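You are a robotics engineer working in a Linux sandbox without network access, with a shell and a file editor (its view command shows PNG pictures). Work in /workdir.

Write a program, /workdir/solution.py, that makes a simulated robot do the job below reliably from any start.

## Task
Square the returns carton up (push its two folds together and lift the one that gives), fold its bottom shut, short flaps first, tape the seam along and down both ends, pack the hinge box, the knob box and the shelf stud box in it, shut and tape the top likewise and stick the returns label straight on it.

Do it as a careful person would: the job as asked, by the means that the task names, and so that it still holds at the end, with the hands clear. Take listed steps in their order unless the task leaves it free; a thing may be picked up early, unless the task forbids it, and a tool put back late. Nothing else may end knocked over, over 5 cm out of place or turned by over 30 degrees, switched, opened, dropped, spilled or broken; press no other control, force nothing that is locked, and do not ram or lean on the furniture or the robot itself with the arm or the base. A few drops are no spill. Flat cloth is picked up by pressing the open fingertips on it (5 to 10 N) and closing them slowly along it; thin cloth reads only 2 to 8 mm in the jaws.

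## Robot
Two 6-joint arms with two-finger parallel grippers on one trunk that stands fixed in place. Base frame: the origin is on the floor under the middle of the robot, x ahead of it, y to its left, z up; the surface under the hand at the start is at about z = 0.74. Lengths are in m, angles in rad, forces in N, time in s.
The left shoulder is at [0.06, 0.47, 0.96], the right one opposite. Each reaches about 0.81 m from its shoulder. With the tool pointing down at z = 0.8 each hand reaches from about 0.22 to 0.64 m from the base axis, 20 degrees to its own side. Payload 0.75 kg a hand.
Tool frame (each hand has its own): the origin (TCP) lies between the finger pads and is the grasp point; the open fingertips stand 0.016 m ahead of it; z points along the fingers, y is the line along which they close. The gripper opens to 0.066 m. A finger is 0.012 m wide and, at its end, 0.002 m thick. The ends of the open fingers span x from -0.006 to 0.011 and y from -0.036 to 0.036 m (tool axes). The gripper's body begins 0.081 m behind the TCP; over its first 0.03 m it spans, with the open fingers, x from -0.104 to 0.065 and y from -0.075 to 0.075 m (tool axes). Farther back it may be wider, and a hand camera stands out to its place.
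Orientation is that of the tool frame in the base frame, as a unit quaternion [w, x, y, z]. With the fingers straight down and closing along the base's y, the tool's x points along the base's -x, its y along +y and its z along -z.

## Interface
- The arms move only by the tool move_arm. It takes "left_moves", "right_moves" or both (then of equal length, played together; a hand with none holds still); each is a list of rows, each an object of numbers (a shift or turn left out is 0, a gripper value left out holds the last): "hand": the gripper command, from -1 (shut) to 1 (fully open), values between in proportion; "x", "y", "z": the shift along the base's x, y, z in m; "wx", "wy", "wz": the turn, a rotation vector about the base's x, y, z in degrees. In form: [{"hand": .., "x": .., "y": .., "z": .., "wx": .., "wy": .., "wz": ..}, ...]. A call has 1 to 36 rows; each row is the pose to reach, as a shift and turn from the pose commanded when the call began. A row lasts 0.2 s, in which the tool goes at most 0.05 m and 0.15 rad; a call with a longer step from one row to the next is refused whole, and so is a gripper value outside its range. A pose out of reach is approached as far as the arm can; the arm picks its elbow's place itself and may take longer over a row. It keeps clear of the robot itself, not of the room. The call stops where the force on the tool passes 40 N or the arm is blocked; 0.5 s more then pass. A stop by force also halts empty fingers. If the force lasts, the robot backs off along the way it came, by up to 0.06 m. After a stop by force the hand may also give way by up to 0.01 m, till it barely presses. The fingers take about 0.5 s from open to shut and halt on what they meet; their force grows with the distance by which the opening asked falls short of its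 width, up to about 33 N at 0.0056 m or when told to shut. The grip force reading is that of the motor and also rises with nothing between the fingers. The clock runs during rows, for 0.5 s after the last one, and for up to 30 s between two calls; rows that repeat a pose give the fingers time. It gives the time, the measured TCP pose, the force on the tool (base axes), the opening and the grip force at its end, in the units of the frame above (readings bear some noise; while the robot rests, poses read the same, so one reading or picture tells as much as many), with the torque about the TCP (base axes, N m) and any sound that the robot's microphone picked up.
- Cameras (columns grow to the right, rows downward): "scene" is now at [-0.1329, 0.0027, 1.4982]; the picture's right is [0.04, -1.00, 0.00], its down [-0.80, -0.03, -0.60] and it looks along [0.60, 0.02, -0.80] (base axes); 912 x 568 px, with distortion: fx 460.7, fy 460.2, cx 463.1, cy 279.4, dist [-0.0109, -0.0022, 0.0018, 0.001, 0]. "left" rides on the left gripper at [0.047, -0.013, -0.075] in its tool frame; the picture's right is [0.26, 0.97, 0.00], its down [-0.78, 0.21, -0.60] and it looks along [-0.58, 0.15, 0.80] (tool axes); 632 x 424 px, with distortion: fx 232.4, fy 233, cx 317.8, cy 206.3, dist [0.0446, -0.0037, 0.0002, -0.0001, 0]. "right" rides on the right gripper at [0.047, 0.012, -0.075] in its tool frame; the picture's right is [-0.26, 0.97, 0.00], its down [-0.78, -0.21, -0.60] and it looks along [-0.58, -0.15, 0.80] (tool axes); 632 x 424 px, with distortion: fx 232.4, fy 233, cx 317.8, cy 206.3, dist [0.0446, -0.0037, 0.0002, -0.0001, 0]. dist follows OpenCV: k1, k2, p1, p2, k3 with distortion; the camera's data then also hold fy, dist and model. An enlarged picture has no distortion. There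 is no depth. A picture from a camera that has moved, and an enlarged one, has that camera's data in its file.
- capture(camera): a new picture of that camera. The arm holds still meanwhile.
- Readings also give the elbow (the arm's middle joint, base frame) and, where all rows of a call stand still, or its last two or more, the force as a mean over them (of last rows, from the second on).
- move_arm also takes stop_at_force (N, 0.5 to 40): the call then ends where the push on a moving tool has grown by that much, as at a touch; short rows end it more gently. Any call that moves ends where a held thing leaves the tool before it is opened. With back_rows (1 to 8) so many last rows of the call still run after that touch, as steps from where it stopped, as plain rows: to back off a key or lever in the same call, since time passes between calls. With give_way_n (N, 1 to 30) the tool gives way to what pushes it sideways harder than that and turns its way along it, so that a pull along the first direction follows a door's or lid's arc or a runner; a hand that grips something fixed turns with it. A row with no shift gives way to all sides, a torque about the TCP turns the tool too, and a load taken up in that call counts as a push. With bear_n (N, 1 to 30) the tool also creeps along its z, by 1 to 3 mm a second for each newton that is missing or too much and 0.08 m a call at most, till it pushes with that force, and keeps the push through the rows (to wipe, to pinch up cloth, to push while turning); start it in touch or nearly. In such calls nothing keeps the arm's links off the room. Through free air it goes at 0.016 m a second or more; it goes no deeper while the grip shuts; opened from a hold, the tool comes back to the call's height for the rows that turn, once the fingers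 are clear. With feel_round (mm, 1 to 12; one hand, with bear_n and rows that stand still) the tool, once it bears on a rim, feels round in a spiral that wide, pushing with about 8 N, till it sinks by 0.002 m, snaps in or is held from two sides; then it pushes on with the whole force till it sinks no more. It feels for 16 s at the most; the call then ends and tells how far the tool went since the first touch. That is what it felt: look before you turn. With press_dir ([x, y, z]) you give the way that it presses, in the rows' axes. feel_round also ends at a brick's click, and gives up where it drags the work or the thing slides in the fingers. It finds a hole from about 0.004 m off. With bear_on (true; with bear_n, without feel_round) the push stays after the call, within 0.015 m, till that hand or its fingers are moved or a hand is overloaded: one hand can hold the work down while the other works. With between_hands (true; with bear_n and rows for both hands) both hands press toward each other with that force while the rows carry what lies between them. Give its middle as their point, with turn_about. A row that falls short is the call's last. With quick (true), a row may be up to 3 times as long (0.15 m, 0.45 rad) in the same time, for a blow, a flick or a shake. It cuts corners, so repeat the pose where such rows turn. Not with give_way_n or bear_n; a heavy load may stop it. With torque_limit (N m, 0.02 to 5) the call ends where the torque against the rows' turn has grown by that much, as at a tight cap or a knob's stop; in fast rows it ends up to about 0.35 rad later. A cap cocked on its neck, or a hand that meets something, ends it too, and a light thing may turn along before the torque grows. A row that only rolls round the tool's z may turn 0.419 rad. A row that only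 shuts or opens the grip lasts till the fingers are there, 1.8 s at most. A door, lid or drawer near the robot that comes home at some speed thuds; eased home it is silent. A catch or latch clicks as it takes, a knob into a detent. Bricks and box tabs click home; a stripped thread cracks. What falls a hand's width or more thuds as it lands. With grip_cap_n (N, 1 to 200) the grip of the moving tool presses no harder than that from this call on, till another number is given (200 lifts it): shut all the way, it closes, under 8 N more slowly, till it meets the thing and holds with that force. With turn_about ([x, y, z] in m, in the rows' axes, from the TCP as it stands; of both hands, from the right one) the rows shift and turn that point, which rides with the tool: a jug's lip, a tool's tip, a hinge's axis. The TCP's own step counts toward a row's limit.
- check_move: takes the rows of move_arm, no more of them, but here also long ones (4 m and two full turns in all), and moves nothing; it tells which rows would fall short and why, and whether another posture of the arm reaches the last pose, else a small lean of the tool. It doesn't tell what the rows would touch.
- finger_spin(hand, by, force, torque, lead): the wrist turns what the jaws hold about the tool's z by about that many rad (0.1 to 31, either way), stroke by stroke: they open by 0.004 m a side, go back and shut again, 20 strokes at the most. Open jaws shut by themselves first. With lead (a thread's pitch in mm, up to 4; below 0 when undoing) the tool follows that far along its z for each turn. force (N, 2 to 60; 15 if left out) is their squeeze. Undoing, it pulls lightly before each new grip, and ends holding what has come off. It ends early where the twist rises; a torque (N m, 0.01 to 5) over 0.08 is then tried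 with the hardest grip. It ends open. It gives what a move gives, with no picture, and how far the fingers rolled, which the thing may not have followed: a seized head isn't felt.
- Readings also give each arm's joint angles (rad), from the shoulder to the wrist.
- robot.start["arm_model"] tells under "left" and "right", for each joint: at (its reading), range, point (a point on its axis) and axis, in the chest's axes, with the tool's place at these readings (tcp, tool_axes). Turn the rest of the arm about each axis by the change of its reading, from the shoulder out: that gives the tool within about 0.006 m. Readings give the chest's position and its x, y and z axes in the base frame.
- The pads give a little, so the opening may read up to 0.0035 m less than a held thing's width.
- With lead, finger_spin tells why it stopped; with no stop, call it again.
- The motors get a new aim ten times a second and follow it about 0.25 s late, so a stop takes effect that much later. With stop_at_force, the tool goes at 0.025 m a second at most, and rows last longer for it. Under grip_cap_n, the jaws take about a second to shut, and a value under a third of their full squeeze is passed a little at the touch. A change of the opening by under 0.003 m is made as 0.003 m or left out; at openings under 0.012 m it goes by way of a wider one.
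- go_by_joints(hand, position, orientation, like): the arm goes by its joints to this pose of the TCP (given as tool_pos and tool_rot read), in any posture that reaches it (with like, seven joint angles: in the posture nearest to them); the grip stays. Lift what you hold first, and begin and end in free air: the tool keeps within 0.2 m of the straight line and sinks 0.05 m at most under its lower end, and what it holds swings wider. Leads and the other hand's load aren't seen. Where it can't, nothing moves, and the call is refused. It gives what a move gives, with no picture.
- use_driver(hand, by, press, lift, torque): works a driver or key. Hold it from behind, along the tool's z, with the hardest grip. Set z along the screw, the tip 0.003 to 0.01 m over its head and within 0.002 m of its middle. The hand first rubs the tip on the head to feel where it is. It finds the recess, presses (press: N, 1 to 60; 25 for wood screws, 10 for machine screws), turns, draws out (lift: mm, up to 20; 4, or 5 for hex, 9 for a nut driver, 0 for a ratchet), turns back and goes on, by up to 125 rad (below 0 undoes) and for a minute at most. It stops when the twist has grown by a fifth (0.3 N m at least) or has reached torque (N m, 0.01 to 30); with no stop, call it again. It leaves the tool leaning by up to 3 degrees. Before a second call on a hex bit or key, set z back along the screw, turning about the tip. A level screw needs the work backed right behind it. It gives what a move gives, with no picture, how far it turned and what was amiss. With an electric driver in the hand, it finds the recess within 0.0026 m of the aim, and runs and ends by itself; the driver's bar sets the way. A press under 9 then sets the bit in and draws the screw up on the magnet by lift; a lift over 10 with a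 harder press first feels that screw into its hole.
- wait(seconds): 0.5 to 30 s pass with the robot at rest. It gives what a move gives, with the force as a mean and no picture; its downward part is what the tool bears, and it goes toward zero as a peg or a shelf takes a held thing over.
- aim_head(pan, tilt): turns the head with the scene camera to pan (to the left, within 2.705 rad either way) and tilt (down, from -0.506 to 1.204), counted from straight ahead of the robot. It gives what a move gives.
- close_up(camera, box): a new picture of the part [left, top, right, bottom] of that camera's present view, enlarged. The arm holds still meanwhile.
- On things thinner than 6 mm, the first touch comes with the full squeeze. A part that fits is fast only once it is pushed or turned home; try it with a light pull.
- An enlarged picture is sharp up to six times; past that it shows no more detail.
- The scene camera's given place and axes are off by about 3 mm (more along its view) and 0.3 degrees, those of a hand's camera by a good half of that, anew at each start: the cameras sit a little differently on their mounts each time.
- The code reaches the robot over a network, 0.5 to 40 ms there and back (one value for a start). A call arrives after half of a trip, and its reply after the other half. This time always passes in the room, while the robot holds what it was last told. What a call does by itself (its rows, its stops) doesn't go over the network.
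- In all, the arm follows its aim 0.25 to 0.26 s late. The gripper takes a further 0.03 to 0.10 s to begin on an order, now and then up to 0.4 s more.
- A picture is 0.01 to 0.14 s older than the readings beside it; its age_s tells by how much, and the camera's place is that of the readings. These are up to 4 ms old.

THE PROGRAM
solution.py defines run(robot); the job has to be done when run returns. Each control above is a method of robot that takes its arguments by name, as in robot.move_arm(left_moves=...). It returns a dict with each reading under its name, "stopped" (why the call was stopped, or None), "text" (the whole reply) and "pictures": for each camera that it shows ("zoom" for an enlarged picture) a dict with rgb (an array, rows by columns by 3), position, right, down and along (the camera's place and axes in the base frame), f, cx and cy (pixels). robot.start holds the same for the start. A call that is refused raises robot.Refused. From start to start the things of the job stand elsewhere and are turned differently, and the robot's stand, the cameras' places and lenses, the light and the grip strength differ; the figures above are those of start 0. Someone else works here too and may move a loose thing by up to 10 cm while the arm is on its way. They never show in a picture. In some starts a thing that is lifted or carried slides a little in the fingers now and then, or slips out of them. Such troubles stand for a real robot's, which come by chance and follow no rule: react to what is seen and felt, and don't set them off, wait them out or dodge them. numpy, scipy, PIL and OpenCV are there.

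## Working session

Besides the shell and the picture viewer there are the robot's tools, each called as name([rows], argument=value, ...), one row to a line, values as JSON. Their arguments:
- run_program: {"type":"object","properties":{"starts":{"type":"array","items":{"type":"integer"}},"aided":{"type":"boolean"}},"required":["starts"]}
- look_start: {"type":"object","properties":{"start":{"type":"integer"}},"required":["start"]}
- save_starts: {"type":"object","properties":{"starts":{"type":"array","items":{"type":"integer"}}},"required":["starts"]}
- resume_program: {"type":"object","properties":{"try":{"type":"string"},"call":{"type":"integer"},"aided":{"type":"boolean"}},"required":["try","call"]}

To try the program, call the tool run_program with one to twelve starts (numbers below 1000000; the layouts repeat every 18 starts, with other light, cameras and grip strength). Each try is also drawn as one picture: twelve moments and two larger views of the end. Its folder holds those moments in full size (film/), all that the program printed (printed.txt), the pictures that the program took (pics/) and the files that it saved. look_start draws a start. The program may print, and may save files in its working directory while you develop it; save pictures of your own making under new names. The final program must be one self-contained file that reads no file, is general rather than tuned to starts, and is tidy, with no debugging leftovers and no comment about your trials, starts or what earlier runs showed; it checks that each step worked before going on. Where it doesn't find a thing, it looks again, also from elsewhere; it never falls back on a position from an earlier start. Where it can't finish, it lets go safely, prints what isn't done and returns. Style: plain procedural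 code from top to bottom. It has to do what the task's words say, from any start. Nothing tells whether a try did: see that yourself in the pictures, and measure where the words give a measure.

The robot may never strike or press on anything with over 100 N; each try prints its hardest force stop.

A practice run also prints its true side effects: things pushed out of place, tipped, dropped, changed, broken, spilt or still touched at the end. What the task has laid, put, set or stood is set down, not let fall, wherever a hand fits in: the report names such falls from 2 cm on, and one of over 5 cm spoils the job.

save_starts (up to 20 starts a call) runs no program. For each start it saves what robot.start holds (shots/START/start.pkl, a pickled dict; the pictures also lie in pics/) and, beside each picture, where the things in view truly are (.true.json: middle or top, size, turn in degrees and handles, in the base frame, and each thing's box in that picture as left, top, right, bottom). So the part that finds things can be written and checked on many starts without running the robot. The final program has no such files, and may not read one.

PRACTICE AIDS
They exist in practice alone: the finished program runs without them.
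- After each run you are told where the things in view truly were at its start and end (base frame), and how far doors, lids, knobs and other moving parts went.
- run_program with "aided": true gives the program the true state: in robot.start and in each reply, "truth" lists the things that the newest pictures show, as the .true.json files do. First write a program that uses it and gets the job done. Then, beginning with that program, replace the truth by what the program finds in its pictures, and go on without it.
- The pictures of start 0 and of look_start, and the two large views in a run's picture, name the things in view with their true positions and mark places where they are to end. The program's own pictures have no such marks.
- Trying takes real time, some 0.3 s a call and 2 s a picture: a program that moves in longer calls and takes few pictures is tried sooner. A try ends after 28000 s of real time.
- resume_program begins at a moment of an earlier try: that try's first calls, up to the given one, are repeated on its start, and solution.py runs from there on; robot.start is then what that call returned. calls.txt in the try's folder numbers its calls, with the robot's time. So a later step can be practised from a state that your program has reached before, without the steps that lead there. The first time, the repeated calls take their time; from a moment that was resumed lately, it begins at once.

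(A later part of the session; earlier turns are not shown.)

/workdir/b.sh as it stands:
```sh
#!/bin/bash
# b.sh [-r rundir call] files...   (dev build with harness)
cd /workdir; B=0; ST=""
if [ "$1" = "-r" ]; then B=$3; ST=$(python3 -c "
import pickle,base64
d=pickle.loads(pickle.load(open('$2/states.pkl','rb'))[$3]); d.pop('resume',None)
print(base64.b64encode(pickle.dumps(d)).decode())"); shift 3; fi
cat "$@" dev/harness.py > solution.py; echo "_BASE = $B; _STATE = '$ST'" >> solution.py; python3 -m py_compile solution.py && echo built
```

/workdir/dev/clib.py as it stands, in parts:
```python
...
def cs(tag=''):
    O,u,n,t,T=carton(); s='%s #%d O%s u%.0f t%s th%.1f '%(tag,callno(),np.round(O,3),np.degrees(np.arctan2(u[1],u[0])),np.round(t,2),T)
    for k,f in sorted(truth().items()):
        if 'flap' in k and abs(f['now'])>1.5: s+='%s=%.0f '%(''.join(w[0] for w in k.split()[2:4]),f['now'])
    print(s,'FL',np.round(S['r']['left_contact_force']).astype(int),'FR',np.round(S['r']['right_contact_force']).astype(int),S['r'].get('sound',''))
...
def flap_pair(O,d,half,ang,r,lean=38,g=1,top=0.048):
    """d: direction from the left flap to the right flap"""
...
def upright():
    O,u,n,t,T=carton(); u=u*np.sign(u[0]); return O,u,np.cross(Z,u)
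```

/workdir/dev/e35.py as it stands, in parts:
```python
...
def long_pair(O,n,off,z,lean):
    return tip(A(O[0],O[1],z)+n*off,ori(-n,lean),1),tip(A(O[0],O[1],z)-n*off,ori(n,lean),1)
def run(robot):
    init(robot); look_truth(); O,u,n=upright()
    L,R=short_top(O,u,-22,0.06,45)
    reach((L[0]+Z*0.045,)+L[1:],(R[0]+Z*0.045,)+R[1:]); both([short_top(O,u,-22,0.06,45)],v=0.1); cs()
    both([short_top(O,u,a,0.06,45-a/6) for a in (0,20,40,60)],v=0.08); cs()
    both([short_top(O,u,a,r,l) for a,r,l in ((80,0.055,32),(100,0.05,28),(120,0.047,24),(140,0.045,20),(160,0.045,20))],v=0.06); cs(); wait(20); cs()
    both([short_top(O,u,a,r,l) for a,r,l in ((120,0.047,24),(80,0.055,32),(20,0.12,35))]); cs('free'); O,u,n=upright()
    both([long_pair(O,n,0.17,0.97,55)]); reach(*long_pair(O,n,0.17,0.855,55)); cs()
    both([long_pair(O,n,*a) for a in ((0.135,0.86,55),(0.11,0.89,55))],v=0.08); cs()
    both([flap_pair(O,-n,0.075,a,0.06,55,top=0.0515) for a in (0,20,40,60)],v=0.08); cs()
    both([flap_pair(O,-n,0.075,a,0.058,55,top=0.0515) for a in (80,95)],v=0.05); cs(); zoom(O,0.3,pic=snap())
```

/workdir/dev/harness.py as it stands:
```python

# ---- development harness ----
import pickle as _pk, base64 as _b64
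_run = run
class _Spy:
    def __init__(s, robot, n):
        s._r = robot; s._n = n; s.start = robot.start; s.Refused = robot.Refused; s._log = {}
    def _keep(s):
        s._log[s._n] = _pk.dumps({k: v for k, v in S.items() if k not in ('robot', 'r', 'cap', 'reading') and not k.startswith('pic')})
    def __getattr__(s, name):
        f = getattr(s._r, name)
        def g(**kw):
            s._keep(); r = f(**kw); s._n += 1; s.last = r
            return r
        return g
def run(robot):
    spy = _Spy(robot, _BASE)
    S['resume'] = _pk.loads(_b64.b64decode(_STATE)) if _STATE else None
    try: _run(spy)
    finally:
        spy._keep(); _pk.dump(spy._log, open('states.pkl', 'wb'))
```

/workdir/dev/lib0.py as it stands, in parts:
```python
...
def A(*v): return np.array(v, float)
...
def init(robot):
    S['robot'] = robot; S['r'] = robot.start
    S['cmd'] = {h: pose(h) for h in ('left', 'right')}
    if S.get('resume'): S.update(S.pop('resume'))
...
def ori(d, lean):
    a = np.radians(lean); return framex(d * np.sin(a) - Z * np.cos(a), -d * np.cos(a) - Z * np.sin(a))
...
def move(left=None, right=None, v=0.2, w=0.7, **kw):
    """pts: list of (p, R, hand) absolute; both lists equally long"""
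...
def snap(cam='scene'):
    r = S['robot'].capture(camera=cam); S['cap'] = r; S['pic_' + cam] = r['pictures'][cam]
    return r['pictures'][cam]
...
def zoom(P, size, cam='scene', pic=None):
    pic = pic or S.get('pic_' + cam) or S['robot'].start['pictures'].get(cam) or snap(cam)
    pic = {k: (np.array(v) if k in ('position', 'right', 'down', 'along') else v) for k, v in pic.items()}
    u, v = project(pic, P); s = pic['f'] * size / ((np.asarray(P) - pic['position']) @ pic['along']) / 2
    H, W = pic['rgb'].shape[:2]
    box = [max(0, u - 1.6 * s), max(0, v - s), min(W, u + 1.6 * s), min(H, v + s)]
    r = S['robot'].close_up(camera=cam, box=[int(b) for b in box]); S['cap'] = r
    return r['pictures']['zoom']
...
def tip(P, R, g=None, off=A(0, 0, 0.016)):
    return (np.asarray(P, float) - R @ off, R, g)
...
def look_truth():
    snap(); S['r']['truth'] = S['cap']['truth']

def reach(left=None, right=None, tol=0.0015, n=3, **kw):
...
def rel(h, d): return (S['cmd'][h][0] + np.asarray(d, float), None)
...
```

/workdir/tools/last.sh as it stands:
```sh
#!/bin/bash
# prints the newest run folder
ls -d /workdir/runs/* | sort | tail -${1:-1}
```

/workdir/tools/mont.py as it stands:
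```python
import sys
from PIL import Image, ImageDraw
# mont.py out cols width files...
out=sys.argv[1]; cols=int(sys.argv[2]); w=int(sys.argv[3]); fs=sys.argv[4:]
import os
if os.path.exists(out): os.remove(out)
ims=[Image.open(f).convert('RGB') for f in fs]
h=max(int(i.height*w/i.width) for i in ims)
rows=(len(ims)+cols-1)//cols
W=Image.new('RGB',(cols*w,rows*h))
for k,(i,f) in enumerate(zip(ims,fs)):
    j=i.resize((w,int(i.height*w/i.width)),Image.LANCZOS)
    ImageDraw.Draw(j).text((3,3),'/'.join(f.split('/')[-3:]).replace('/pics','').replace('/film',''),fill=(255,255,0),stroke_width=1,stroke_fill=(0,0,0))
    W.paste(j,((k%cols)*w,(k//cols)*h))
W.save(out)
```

resume_program(try="runs/053_start0", call=340, aided=true)

```text
start 0: the program ran to its end; ended at 553 s after 18 calls; force stops 1, the hardest at 42 N; side effects: rt carton back top is still touched; rt carton front top is still touched; picture: runs/055_start0/film.png
truly, at the start (base frame, m): returns carton middle [0.375, -0.132, 0.742], turned -90.0 degrees; hinge box middle [0.338, 0.208, 0.759], turned -56.0 degrees; returns carton inside top [0.331, -0.133, 0.818], turned -90.0 degrees; knob box middle [0.325, 0.058, 0.759], turned 24.0 degrees; shelf stud box middle [0.531, 0.038, 0.754], turned 117.0 degrees; returns label middle [0.523, 0.204, 0.815], turned -117.0 degrees; returns carton left wall middle [0.375, -0.097, 0.748], turned to 2.0 degrees (shut 90.0, open 0.0); returns carton left bottom flap middle [0.29, -0.098, 0.748], turned to 0.0 degrees (shut 90.0, open 0.0); returns carton front bottom flap middle [0.287, -0.133, 0.742], turned to 0.0 degrees (shut 90.0, open 0.0); label feeder middle [0.546, 0.193, 0.777], turned -117.0 degrees; returns carton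 left top flap middle [0.46, -0.097, 0.748], turned to 0.0 degrees (shut 90.0, open 0.0); returns carton front top flap middle [0.464, -0.132, 0.742], turned to 0.0 degrees (shut 90.0, open 0.0); returns carton back wall middle [0.376, -0.282, 0.751], turned to 178.0 degrees (shut 90.0, open 0.0); returns carton back bottom flap middle [0.288, -0.283, 0.751], turned to 0.0 degrees (shut 90.0, open 0.0); returns carton back top flap middle [0.465, -0.282, 0.751], turned to 0.0 degrees (shut 90.0, open 0.0)
truly, at the end (base frame, m): returns carton middle [0.375, -0.097, 0.792], turned -177.0 degrees; hinge box middle [0.338, -0.012, 0.766], turned 4.0 degrees; knob box middle [0.436, 0.002, 0.766], turned 1.0 degrees; shelf stud box middle [0.532, 0.038, 0.754], turned 115.0 degrees; returns label middle [0.523, 0.204, 0.815], turned -117.0 degrees; returns carton front top flap middle [0.373, -0.059, 0.847], turned to 83.7 degrees (shut 90.0, open 0.0); returns carton back top flap middle [0.369, 0.018, 0.847], turned to 83.6 degrees (shut 90.0, open 0.0); returns carton left top flap middle [0.445, -0.017, 0.84], turned to 89.3 degrees (shut 90.0, open 0.0); returns carton right top flap middle [0.298, -0.024, 0.84], turned to 89.3 degrees (shut 90.0, open 0.0); returns carton back wall middle [0.367, 0.056, 0.792], turned to 90.1 degrees (shut 90.0, open 0.0); returns carton left wall middle [0.483, -0.015, 0.792], turned to 89.9 degrees (shut 90.0, open 0.0); returns carton left bottom flap middle [0.445, -0.017, 0.745], turned to 89.7 degrees (shut 90.0, open 0.0); returns carton right wall middle [0.259, -0.026, 0.792], turned to 89.9 degrees (shut 90.0, open 0.0); label feeder middle [0.546, 0.193, 0.777], turned -117.0 degrees; leaflet middle [0.803, -0.18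, 0.873], turned -82.0 degrees
truly, parts that move: returns carton left wall turns from 90 (shut) to 0 (open) degrees: 2 at the start, 2 to 89.9 on the way, 89.9 at the end; returns carton left bottom flap turns from 90 (shut) to 0 (open) degrees: 0 at the start, 0 to 89.8 on the way, 89.7 at the end; returns carton front bottom flap turns from 90 (shut) to 0 (open) degrees: 0 at the start, 0 to 90.1 on the way, 90 at the end; returns carton left top flap turns from 90 (shut) to 0 (open) degrees: 0 at the start, 0 to 134.5 on the way, 89.3 at the end; returns carton front top flap turns from 90 (shut) to 0 (open) degrees: 0 at the start, -63.3 to 83.7 on the way, 83.7 at the end; returns carton back wall turns from 90 (shut) to 0 (open) degrees: 178 at the start, 90.1 to 178 on the way, 90.1 at the end; returns carton back bottom flap turns from 90 (shut) to 0 (open) degrees: 0 at the start, 0 to 90.1 on the way, 90 at the end; returns carton back top flap turns from 90 (shut) to 0 (open) degrees: 0 at the start, -65 to 83.6 on the way, 83.6 at the end
 #344 O[ 0.378 -0.023  0.792] u-179 t[-0. -0.  1.] th87.5 bb=90 bt=-65 fb=90 ft=-63 lb=90 lt=2  FL [0 0 1] FR [2 0 3] 
 #345 O[ 0.375 -0.027  0.792] u179 t[-0. -0.  1.] th87.5 bb=90 bt=-65 fb=90 ft=-63 lb=90 lt=54 rt=62  FL [-6  3  3] FR [7 1 3] 
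 #346 O[ 0.379 -0.022  0.792] u-178 t[-0. -0.  1.] th87.5 bb=90 bt=-65 fb=90 ft=-63 lb=90 lt=134 rt=134  FL [ 4 -1  7] FR [-9 -8 12] 
 #347 O[ 0.379 -0.022  0.792] u-178 t[-0. -0.  1.] th87.5 bb=90 bt=-65 fb=90 ft=-63 lb=90 lt=134 rt=134  FL [5 0 5] FR [-8 -5 12] 
free #348 O[ 0.379 -0.022  0.792] u-178 t[-0. -0.  1.] th87.5 bb=90 bt=-65 fb=90 ft=-63 lb=90 lt=81 rt=81  FL [ 0  0 -2] FR [-1  0 -1] 
 #353 O[ 0.379 -0.022  0.792] u-178 t[-0. -0.  1.] th87.5 bb=90 bt=-65 fb=90 ft=-63 lt=81 rt=81  FL [-2  0  1] FR [-2  1  1] 
 #354 O[ 0.381 -0.033  0.792] u-179 t[-0. -0.  1.] th87.5 bb=90 bt=-45 fb=90 ft=-30 lb=90 lt=81 rt=81  FL [ 0  3 -2] FR [ 0 -3 -4] 
STOPPED stopped in row 8 (left hand): the force on the tool passed its limit at 42 N (the readings are from after the stop); the commanded pose is now the measured one
 #355 O[ 0.383 -0.021  0.792] u-178 t[-0. -0.  1.] th89.9 bb=90 bt=24 fb=90 ft=24 lb=90 lt=83 rt=83  FL [-2  5  3] FR [-1 -4  4] 
 #356 O[ 0.371 -0.02   0.792] u-177 t[-0. -0.  1.] th89.9 bb=90 bt=84 fb=90 ft=83 lb=90 lt=89 rt=89  FL [-2  2  5] FR [-2 -2  6]
```

```bash
cd /workdir
python3 - <<'EOF'
s=open('dev/e35.py').read()
s=s[:s.index('def run')]+'''def run(robot):
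    init(robot); look_truth(); O,u,n=upright(); C=A(O[0],O[1],0); E=A(0.002,0,0.016)
    move(left=long_pair(O,n,0.17,0.97,55)[0],right=tip(C-n*0.04+Z*0.92,ori(n,35),1,E))
    reach(left=long_pair(O,n,0.17,0.855,55)[0],right=tip(C-n*0.04+Z*0.88,ori(n,35),1,E)); cs()
    move(right=rel('right',-Z*0.058),v=0.06); cs('wedge')
    move(left=[long_pair(O,n,*a)[0] for a in ((0.135,0.86,55),(0.11,0.89,55))],v=0.08); cs()
    F=lambda a,r=0.06: flap_pair(O,-n,0.075,a,r,55,top=0.0515)
    move(left=[F(a)[0] for a in (0,20,40,60)],v=0.06); cs()
    move(left=[F(a,0.05)[0] for a in (80,95,105)],v=0.05); cs('left down')
    move(right=[rel('right',Z*0.09-n*0.01),long_pair(O,n,0.17,0.93,55)[1],long_pair(O,n,0.17,0.855,55)[1]]); cs()
    move(right=[long_pair(O,n,*a)[1] for a in ((0.135,0.86,55),(0.11,0.89,55))]+[F(a)[1] for a in (0,20,40,60)]+[F(a,0.05)[1] for a in (80,95,105)],v=0.07); cs('right down')
    top=O[2]+0.055; C=A(O[0],O[1],top); E=A(0.011,0,0.016); d=-n
    move(left=[tip(C-d*0.03+Z*0.004,ori(d,60),1,E),tip(C+d*0.014-u*0.045+Z*0.004,ori(d,66),0,E),tip(C+d*0.014-u*0.045-Z*0.016,ori(d,66),0,E)],v=0.05); cs('press')
    move(right=rel('right',A(0,-0.05,0.06))); cs('alone'); zoom(C,0.25,pic=snap())
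'''
open('dev/e36.py','w').write(s)
EOF
./b.sh -r runs/055_start0 348 dev/lib0.py dev/clib.py dev/glib.py dev/e36.py
```

```text
built
```

resume_program(try="runs/055_start0", call=348, aided=true)

```text
start 0: the program ran to its end; ended at 563 s after 14 calls; force stops 0; side effects: rt carton back is still touched; rt carton back top is still touched; rt carton front top is still touched; picture: runs/056_start0/film.png
truly, at the start (base frame, m): returns carton middle [0.375, -0.132, 0.742], turned -90.0 degrees; hinge box middle [0.338, 0.208, 0.759], turned -56.0 degrees; returns carton inside top [0.331, -0.133, 0.818], turned -90.0 degrees; knob box middle [0.325, 0.058, 0.759], turned 24.0 degrees; shelf stud box middle [0.531, 0.038, 0.754], turned 117.0 degrees; returns label middle [0.523, 0.204, 0.815], turned -117.0 degrees; returns carton left wall middle [0.375, -0.097, 0.748], turned to 2.0 degrees (shut 90.0, open 0.0); returns carton left bottom flap middle [0.29, -0.098, 0.748], turned to 0.0 degrees (shut 90.0, open 0.0); returns carton front bottom flap middle [0.287, -0.133, 0.742], turned to 0.0 degrees (shut 90.0, open 0.0); label feeder middle [0.546, 0.193, 0.777], turned -117.0 degrees; returns carton left top flap middle [0.46, -0.097, 0.748], turned to 0.0 degrees (shut 90.0, open 0.0); returns carton front top flap middle [0.464, -0.132, 0.742], turned to 0.0 degrees (shut 90.0, open 0.0); returns carton back wall middle [0.376, -0.282, 0.751], turned to 178.0 degrees (shut 90.0, open 0.0); returns carton back bottom flap middle [0.288, -0.283, 0.751], turned to 0.0 degrees (shut 90.0, open 0.0); returns carton back top flap middle [0.465, -0.282, 0.751], turned to 0.0 degrees (shut 90.0, open 0.0)
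truly, at the end (base frame, m): returns carton middle [0.397, -0.087, 0.792], turned -176.0 degrees; knob box middle [0.452, 0.011, 0.766], turned 5.0 degrees; shelf stud box middle [0.531, 0.038, 0.754], turned 116.0 degrees; returns label middle [0.523, 0.204, 0.815], turned -117.0 degrees; returns carton right top flap middle [0.315, -0.015, 0.84], turned to 89.3 degrees (shut 90.0, open 0.0); returns carton front top flap middle [0.394, -0.05, 0.852], turned to 76.6 degrees (shut 90.0, open 0.0); returns carton back top flap middle [0.382, 0.029, 0.852], turned to 75.8 degrees (shut 90.0, open 0.0); returns carton right wall middle [0.277, -0.019, 0.792], turned to 87.5 degrees (shut 90.0, open 0.0); returns carton left top flap middle [0.462, -0.007, 0.84], turned to 89.4 degrees (shut 90.0, open 0.0); returns carton back wall middle [0.379, 0.066, 0.792], turned to 92.5 degrees (shut 90.0, open 0.0); returns carton left bottom flap middle [0.462, -0.007, 0.745], turned to 89.7 degrees (shut 90.0, open 0.0); returns carton left wall middle [0.5, -0.002, 0.792], turned to 87.5 degrees (shut 90.0, open 0.0); label feeder middle [0.546, 0.193, 0.777], turned -117.0 degrees; leaflet middle [0.803, -0.18, 0.873], turned -82.0 degrees
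truly, parts that move: returns carton left wall turns from 90 (shut) to 0 (open) degrees: 2 at the start, 2 to 87.5 on the way, 87.5 at the end; returns carton left bottom flap turns from 90 (shut) to 0 (open) degrees: 0 at the start, 0 to 89.8 on the way, 89.7 at the end; returns carton front bottom flap turns from 90 (shut) to 0 (open) degrees: 0 at the start, 0 to 90.1 on the way, 90 at the end; returns carton left top flap turns from 90 (shut) to 0 (open) degrees: 0 at the start, 0 to 134.5 on the way, 89.4 at the end; returns carton front top flap turns from 90 (shut) to 0 (open) degrees: 0 at the start, -70.3 to 86.4 on the way, 76.6 at the end; returns carton back wall turns from 90 (shut) to 0 (open) degrees: 178 at the start, 92.5 to 178 on the way, 92.5 at the end; returns carton back bottom flap turns from 90 (shut) to 0 (open) degrees: 0 at the start, 0 to 90.1 on the way, 90 at the end; returns carton back top flap turns from 90 (shut) to 0 (open) degrees: 0 at the start, -65 to 89.4 on the way, 75.8 at the end
 #352 O[ 0.379 -0.022  0.792] u-178 t[-0. -0.  1.] th87.5 bb=90 bt=-65 fb=90 ft=-63 lb=90 lt=81 rt=81  FL [0 0 1] FR [1 0 1] 
wedge #353 O[ 0.379 -0.021  0.792] u-178 t[-0. -0.  1.] th87.5 bb=90 bt=-65 fb=90 ft=-70 lb=90 lt=95 rt=107  FL [1 1 0] FR [-1 -1  5] 
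 #354 O[ 0.382 -0.032  0.792] u-178 t[-0. -0.  1.] th87.5 bb=90 bt=-45 fb=90 ft=-68 lb=90 lt=94 rt=108  FL [-1  4  0] FR [ 1 -1  3] 
 #355 O[ 0.384 -0.036  0.792] u-179 t[-0. -0.  1.] th87.5 bb=90 bt=43 fb=90 ft=-67 lb=90 lt=93 rt=108  FL [-2  7  4] FR [ 0 -1  3] 
left down #356 O[ 0.384 -0.036  0.792] u-179 t[-0. -0.  1.] th87.5 bb=90 bt=84 fb=90 ft=-67 lb=90 lt=93 rt=108  FL [-1  2  7] FR [0 0 2] 
 #357 O[ 0.384 -0.036  0.792] u-179 t[-0. -0.  1.] th87.5 bb=90 bt=85 fb=90 ft=-63 lb=90 lt=89 rt=90  FL [1 2 6] FR [1 2 1] 
right down #358 O[ 0.388 -0.01   0.792] u-176 t[-0. -0.  1.] th87.5 bb=90 bt=89 fb=90 ft=85 lb=90 lt=90 rt=90  FL [-1  1  4] FR [-1 -1  7] 
press #359 O[ 0.388 -0.011  0.792] u-176 t[-0. -0.  1.] th87.5 bb=90 bt=76 fb=90 ft=86 lb=90 lt=90 rt=89  FL [-5 12 21] FR [ 0 -2  6] 
alone #360 O[ 0.388 -0.011  0.792] u-176 t[-0. -0.  1.] th87.5 bb=90 bt=76 fb=90 ft=77 lb=90 lt=89 rt=89  FL [-4 10 21] FR [ 3  2 -1]
```

```bash
cd /workdir && ls dev tools && cat b.sh p.sh
```

```text
dev:
clib.py
e1.py
e10.py
e11.py
e12.py
e13.py
e14.py
e15.py
e16.py
e17.py
e18.py
e19.py
e2.py
e20.py
e21.py
e22.py
e23.py
e24.py
e25.py
e26.py
e27.py
e28.py
e29.py
e3.py
e30.py
e31.py
e32.py
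e33.py
e34.py
e35.py
e36.py
e4.py
e5.py
e6.py
e7.py
e8.py
e9.py
g1.py
g2.py
g3.py
g4.py
g5.py
glib.py
harness.py
kin.py
lib0.py

tools:
grid.py
last.sh
mont.py
ortho.py
ortho0.py
rect.py
#!/bin/bash
# b.sh [-r rundir call] files...   (dev build with harness)
cd /workdir; B=0; ST=""
if [ "$1" = "-r" ]; then B=$3; ST=$(python3 -c "
import pickle,base64
d=pickle.loads(pickle.load(open('$2/states.pkl','rb'))[$3]); d.pop('resume',None)
print(base64.b64encode(pickle.dumps(d)).decode())"); shift 3; fi
cat "$@" dev/harness.py > solution.py; echo "_BASE = $B; _STATE = '$ST'" >> solution.py; python3 -m py_compile solution.py && echo built
#!/bin/bash
# p.sh cols width [first last] [rundir] : montage of the program's pictures of the newest run
cd /workdir; d=${5:-$(tools/last.sh)}
f=$(ls $d/pics/*.png | grep -v '/000_' | grep -E "${PAT:-.}" | sed -n "${3:-1},${4:-99}p")
python3 tools/mont.py m.png $1 $2 $f
```

```bash
cd /workdir && cat dev/lib0.py
```

```text
import json, time
import numpy as np, cv2
from scipy.spatial.transform import Rotation as Rot, Slerp
np.set_printoptions(precision=4, suppress=True, linewidth=160)
S = {}
def A(*v): return np.array(v, float)
def unit(v): return np.asarray(v, float) / np.linalg.norm(v)
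def rot(axis, deg): return Rot.from_rotvec(unit(axis) * np.radians(deg)).as_matrix()
X, Y, Z = np.eye(3)
DOWN = np.diag([-1., 1, -1])
def frame(z, y):
    z = unit(z); y = unit(np.asarray(y, float) - z * np.dot(y, z))
    return np.column_stack([np.cross(y, z), y, z])
def framex(z, x):
    z = unit(z); x = unit(np.asarray(x, float) - z * np.dot(x, z))
    return np.column_stack([x, np.cross(z, x), z])
def pose(h):
    r = S['r']; q = r[h + '_tool_rot']
    return np.array(r[h + '_tool_pos'], float), Rot.from_quat([q[1], q[2], q[3], q[0]]).as_matrix()
def init(robot):
    S['robot'] = robot; S['r'] = robot.start
    S['cmd'] = {h: pose(h) for h in ('left', 'right')}
    if S.get('resume'): S.update(S.pop('resume'))
def callno(): return S['robot']._n
def ori(d, lean):
    a = np.radians(lean); return framex(d * np.sin(a) - Z * np.cos(a), -d * np.cos(a) - Z * np.sin(a))
def angle(Ra, Rb): return np.linalg.norm(Rot.from_matrix(Ra @ Rb.T).as_rotvec())
def path(h, pts):
    return pts
def move(left=None, right=None, v=0.2, w=0.7, **kw):
    """pts: list of (p, R, hand) absolute; both lists equally long"""
    plan = {h: p for h, p in (('left', left), ('right', right)) if p is not None}
    plan = {h: (p if isinstance(p, list) else [p]) for h, p in plan.items()}
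    rows = {h: [] for h in plan}
    cur = {h: S['cmd'][h] for h in plan}
    for i in range(max(len(p) for p in plan.values())):
        n = 1; tg = {}
        for h, pts in plan.items():
            t = tuple(pts[min(i, len(pts) - 1)]) + (None, None)
            p = cur[h][0] if t[0] is None else np.asarray(t[0], float); R = cur[h][1] if t[1] is None else t[1]
            tg[h] = (p, R, t[2])
            n = max(n, int(np.ceil(np.linalg.norm(p - cur[h][0]) / (0.2 * v) - 1e-6)), int(np.ceil(angle(R, cur[h][1]) / (0.2 * w) - 1e-6)))
        for h in plan:
            p, R, g = tg[h]; rv = Rot.from_matrix(R @ cur[h][1].T).as_rotvec()
            for k in range(1, n + 1):
                rows[h].append((cur[h][0] + (p - cur[h][0]) * k / n, Rot.from_rotvec(rv * k / n).as_matrix() @ cur[h][1], g))
            cur[h] = (p, R)
    N = len(next(iter(rows.values())))
    for h in plan:
        m, i, q = margin(h, rows[h], np.array(S['r'][h + '_joint angles']))
        if m < 0: raise RuntimeError('LIMIT %s row %d/%d p %s q %s m %.3f' % (h, i, N, np.round(rows[h][i][0], 3), np.round(q, 2), m))
    for a in range(0, N, 36):
        args = {}
        for h in plan:
            p0, R0 = S['cmd'][h]; out = []
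            for p, R, g in rows[h][a:a + 36]:
                d = p - p0; rv = np.degrees(Rot.from_matrix(R @ R0.T).as_rotvec())
                row = dict(x=d[0], y=d[1], z=d[2], wx=rv[0], wy=rv[1], wz=rv[2])
                if g is not None: row['hand'] = g
                out.append({k: float(x) for k, x in row.items()})
            args[h + '_moves'] = out
        r = S['r'] = S['robot'].move_arm(**args, **kw)
        for h in plan:
            S['cmd'][h] = rows[h][a:a + 36][-1][:2]
        if 'short' in r['text'] or 'reach' in r['text']: raise RuntimeError([l for l in r['text'].split('\n') if 'short' in l or 'reach' in l])
        if r['stopped']:
            print('STOPPED', r['stopped'])
            sync()
            break
    return r
def show(tag=''):
    r = S['r']
    for h in ('left', 'right'):
        p, R = pose(h)
        print(tag, 't=%.1f' % r['t'], h[0], p, 'err', np.round((p - S['cmd'][h][0]) * 1000, 1), '%.1fdeg' % np.degrees(angle(R, S['cmd'][h][1])), 'F', r[h + '_contact_force'], 'op', r[h + '_opening'], r[h + '_grip_force'], 'q', r[h + '_joint angles'])
def truth(name=None):
    d = {t['name']: t for t in S['r'].get('truth', [])}
    return d if name is None else d.get(name)
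def snap(cam='scene'):
    r = S['robot'].capture(camera=cam); S['cap'] = r; S['pic_' + cam] = r['pictures'][cam]
    return r['pictures'][cam]
def project(pic, P):
    d = np.asarray(P, float) - pic['position']
    z = d @ pic['along']
    return np.stack([pic['cx'] + pic['f'] * (d @ pic['right']) / z, pic['cy'] + pic['f'] * (d @ pic['down']) / z], -1)
def zoom(P, size, cam='scene', pic=None):
    pic = pic or S.get('pic_' + cam) or S['robot'].start['pictures'].get(cam) or snap(cam)
    pic = {k: (np.array(v) if k in ('position', 'right', 'down', 'along') else v) for k, v in pic.items()}
    u, v = project(pic, P); s = pic['f'] * size / ((np.asarray(P) - pic['position']) @ pic['along']) / 2
    H, W = pic['rgb'].shape[:2]
    box = [max(0, u - 1.6 * s), max(0, v - s), min(W, u + 1.6 * s), min(H, v + s)]
    r = S['robot'].close_up(camera=cam, box=[int(b) for b in box]); S['cap'] = r
    return r['pictures']['zoom']
CAMP = {'left': A(0.047, -0.013, -0.075), 'right': A(0.047, 0.012, -0.075)}
def ct(tag=''):
    d = truth(); c = d.get('returns carton')
    s = '%s #%d ' % (tag, callno())
    if c: s += 'C %s yaw %s tilt %s | ' % (c['centre'], c['yaw'], c['tilt'])
    for n, t in sorted(d.items()):
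        if 'flap' in n and abs(t['now']) > 1.5: s += '%s=%.0f ' % (''.join(w[0] for w in n.split()[2:4]), t['now'])
    s += 'th=%s ' % th()
    g = d.get('blue tape gun') if S.get('showgun') else None
    if g: s += '| G %s %s %s' % (g['centre'], g['yaw'], g['tilt'])
    print(s)
def brief(tag=''):
    r = S['r']; s = tag
    for h in ('left', 'right'):
        p, R = pose(h)
        s += ' %s %s e%s F%s o%.4f' % (h[0], np.round(p, 3), np.round((p - S['cmd'][h][0]) * 1000).astype(int), r[h + '_contact_force'], r[h + '_opening'])
    print(s, r.get('sound', ''))
def tip(P, R, g=None, off=A(0, 0, 0.016)):
    return (np.asarray(P, float) - R @ off, R, g)
def wait(s):
    S['r'] = S['robot'].wait(seconds=s)
def touch(hands, d=-Z, step=0.004, most=0.06, lag=0.005):
    """step along d until the hand stops following; returns measured TCP at touch"""
    live = list(hands); acc = {h: 0 for h in hands}
    for i in range(int(most / step)):
        p0 = {h: pose(h)[0] for h in live}
        move(**{h: (S['cmd'][h][0] + d * step, None) for h in live})
        for h in list(live):
            went = (pose(h)[0] - p0[h]) @ d
            acc[h] = acc[h] + step - went if went < 0.5 * step else 0
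            if acc[h] > lag: live.remove(h)
        if not live: break
    return not live
def sync(*hands):
    for h in hands or ('left', 'right'): S['cmd'][h] = pose(h)
def th():
    d = truth()
    for n, f in (('left wall', lambda a: a), ('right wall', lambda a: a), ('back wall', lambda a: 180 - a)):
        if 'returns carton ' + n in d: return f(d['returns carton ' + n]['now'])
def look_truth():
    snap(); S['r']['truth'] = S['cap']['truth']

def reach(left=None, right=None, tol=0.0015, n=3, **kw):
    plan = {h: p for h, p in (('left', left), ('right', right)) if p is not None}
    move(left, right, **kw)
    goal = {h: (p[-1] if isinstance(p, list) else p) for h, p in plan.items()}
    for i in range(n):
        fix = {}
        for h, g in goal.items():
            p, R = pose(h); c, Rc = S['cmd'][h]
            Rg = Rc if g[1] is None else g[1]
            if np.linalg.norm(g[0] - p) > tol or angle(Rg, R) > 0.02:
                fix[h] = (c + np.clip(g[0] - p, -0.02, 0.02), Rg @ R.T @ Rc if g[1] is not None else None)
        if not fix: break
        move(**fix)
def rel(h, d): return (S['cmd'][h][0] + np.asarray(d, float), None)
SIDE = {'left': -1, 'right': 1}
def shoulder(h): return A(0.06, -0.47 * SIDE[h], 0.96)
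def _rz(a): return np.array([[np.cos(a), -np.sin(a), 0], [np.sin(a), np.cos(a), 0], [0, 0, 1]])
def _ry(a): return np.array([[np.cos(a), 0, np.sin(a)], [0, 1, 0], [-np.sin(a), 0, np.cos(a)]])
def ik(h, p, R, near=None):
    """joint angles and wrist distance"""
    s = SIDE[h]; w = np.asarray(p) - 0.2 * R[:, 2] - shoulder(h); d = np.linalg.norm(w); dd = min(d, 0.6055)
    az = np.arctan2(w[1], w[0]); down = np.arctan2(np.hypot(w[0], w[1]), w[2])
    up = down - np.arccos((0.3059 ** 2 + dd * dd - 0.09) / (2 * 0.3059 * dd))
    fore = down + np.arccos((0.09 + dd * dd - 0.3059 ** 2) / (2 * 0.3 * dd))
    M = (_rz(az) @ _ry(fore)).T @ R
    b = np.arccos(np.clip(M[2, 2], -1, 1)); a = np.arctan2(M[1, 2], M[0, 2]); c = np.arctan2(M[2, 1], -M[2, 0])
    wrap = lambda x: (x + np.pi) % (2 * np.pi) - np.pi
    sols = [A(s * az, up - 0.1974, 0, fore - up + 0.1974, s * a, b, s * c), A(s * az, up - 0.1974, 0, fore - up + 0.1974, s * wrap(a + np.pi), -b, s * wrap(c + np.pi))]
    if near is not None:
        for q in sols: q[[4, 6]] = near[[4, 6]] + wrap(q[[4, 6]] - near[[4, 6]])
    q = sols[0] if near is None else min(sols, key=lambda q: np.abs(q - near).sum())
    return q, d
QLO = A(-3.05, -1.815, -1, 0.035, -3.054, -1.83, -3.054); QHI = A(3.05, 1.222, 1, 3.107, 3.054, 2.2, 3.054)
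def margin(h, poses, q):
    worst = (9, 0, q)
    for i, t in enumerate(poses):
        q, d = ik(h, t[0], t[1], q)
        m = min(np.min(q - QLO), np.min(QHI - q), (0.604 - d) * 10)
        if m < worst[0]: worst = (m, i, q)
    return worst
```

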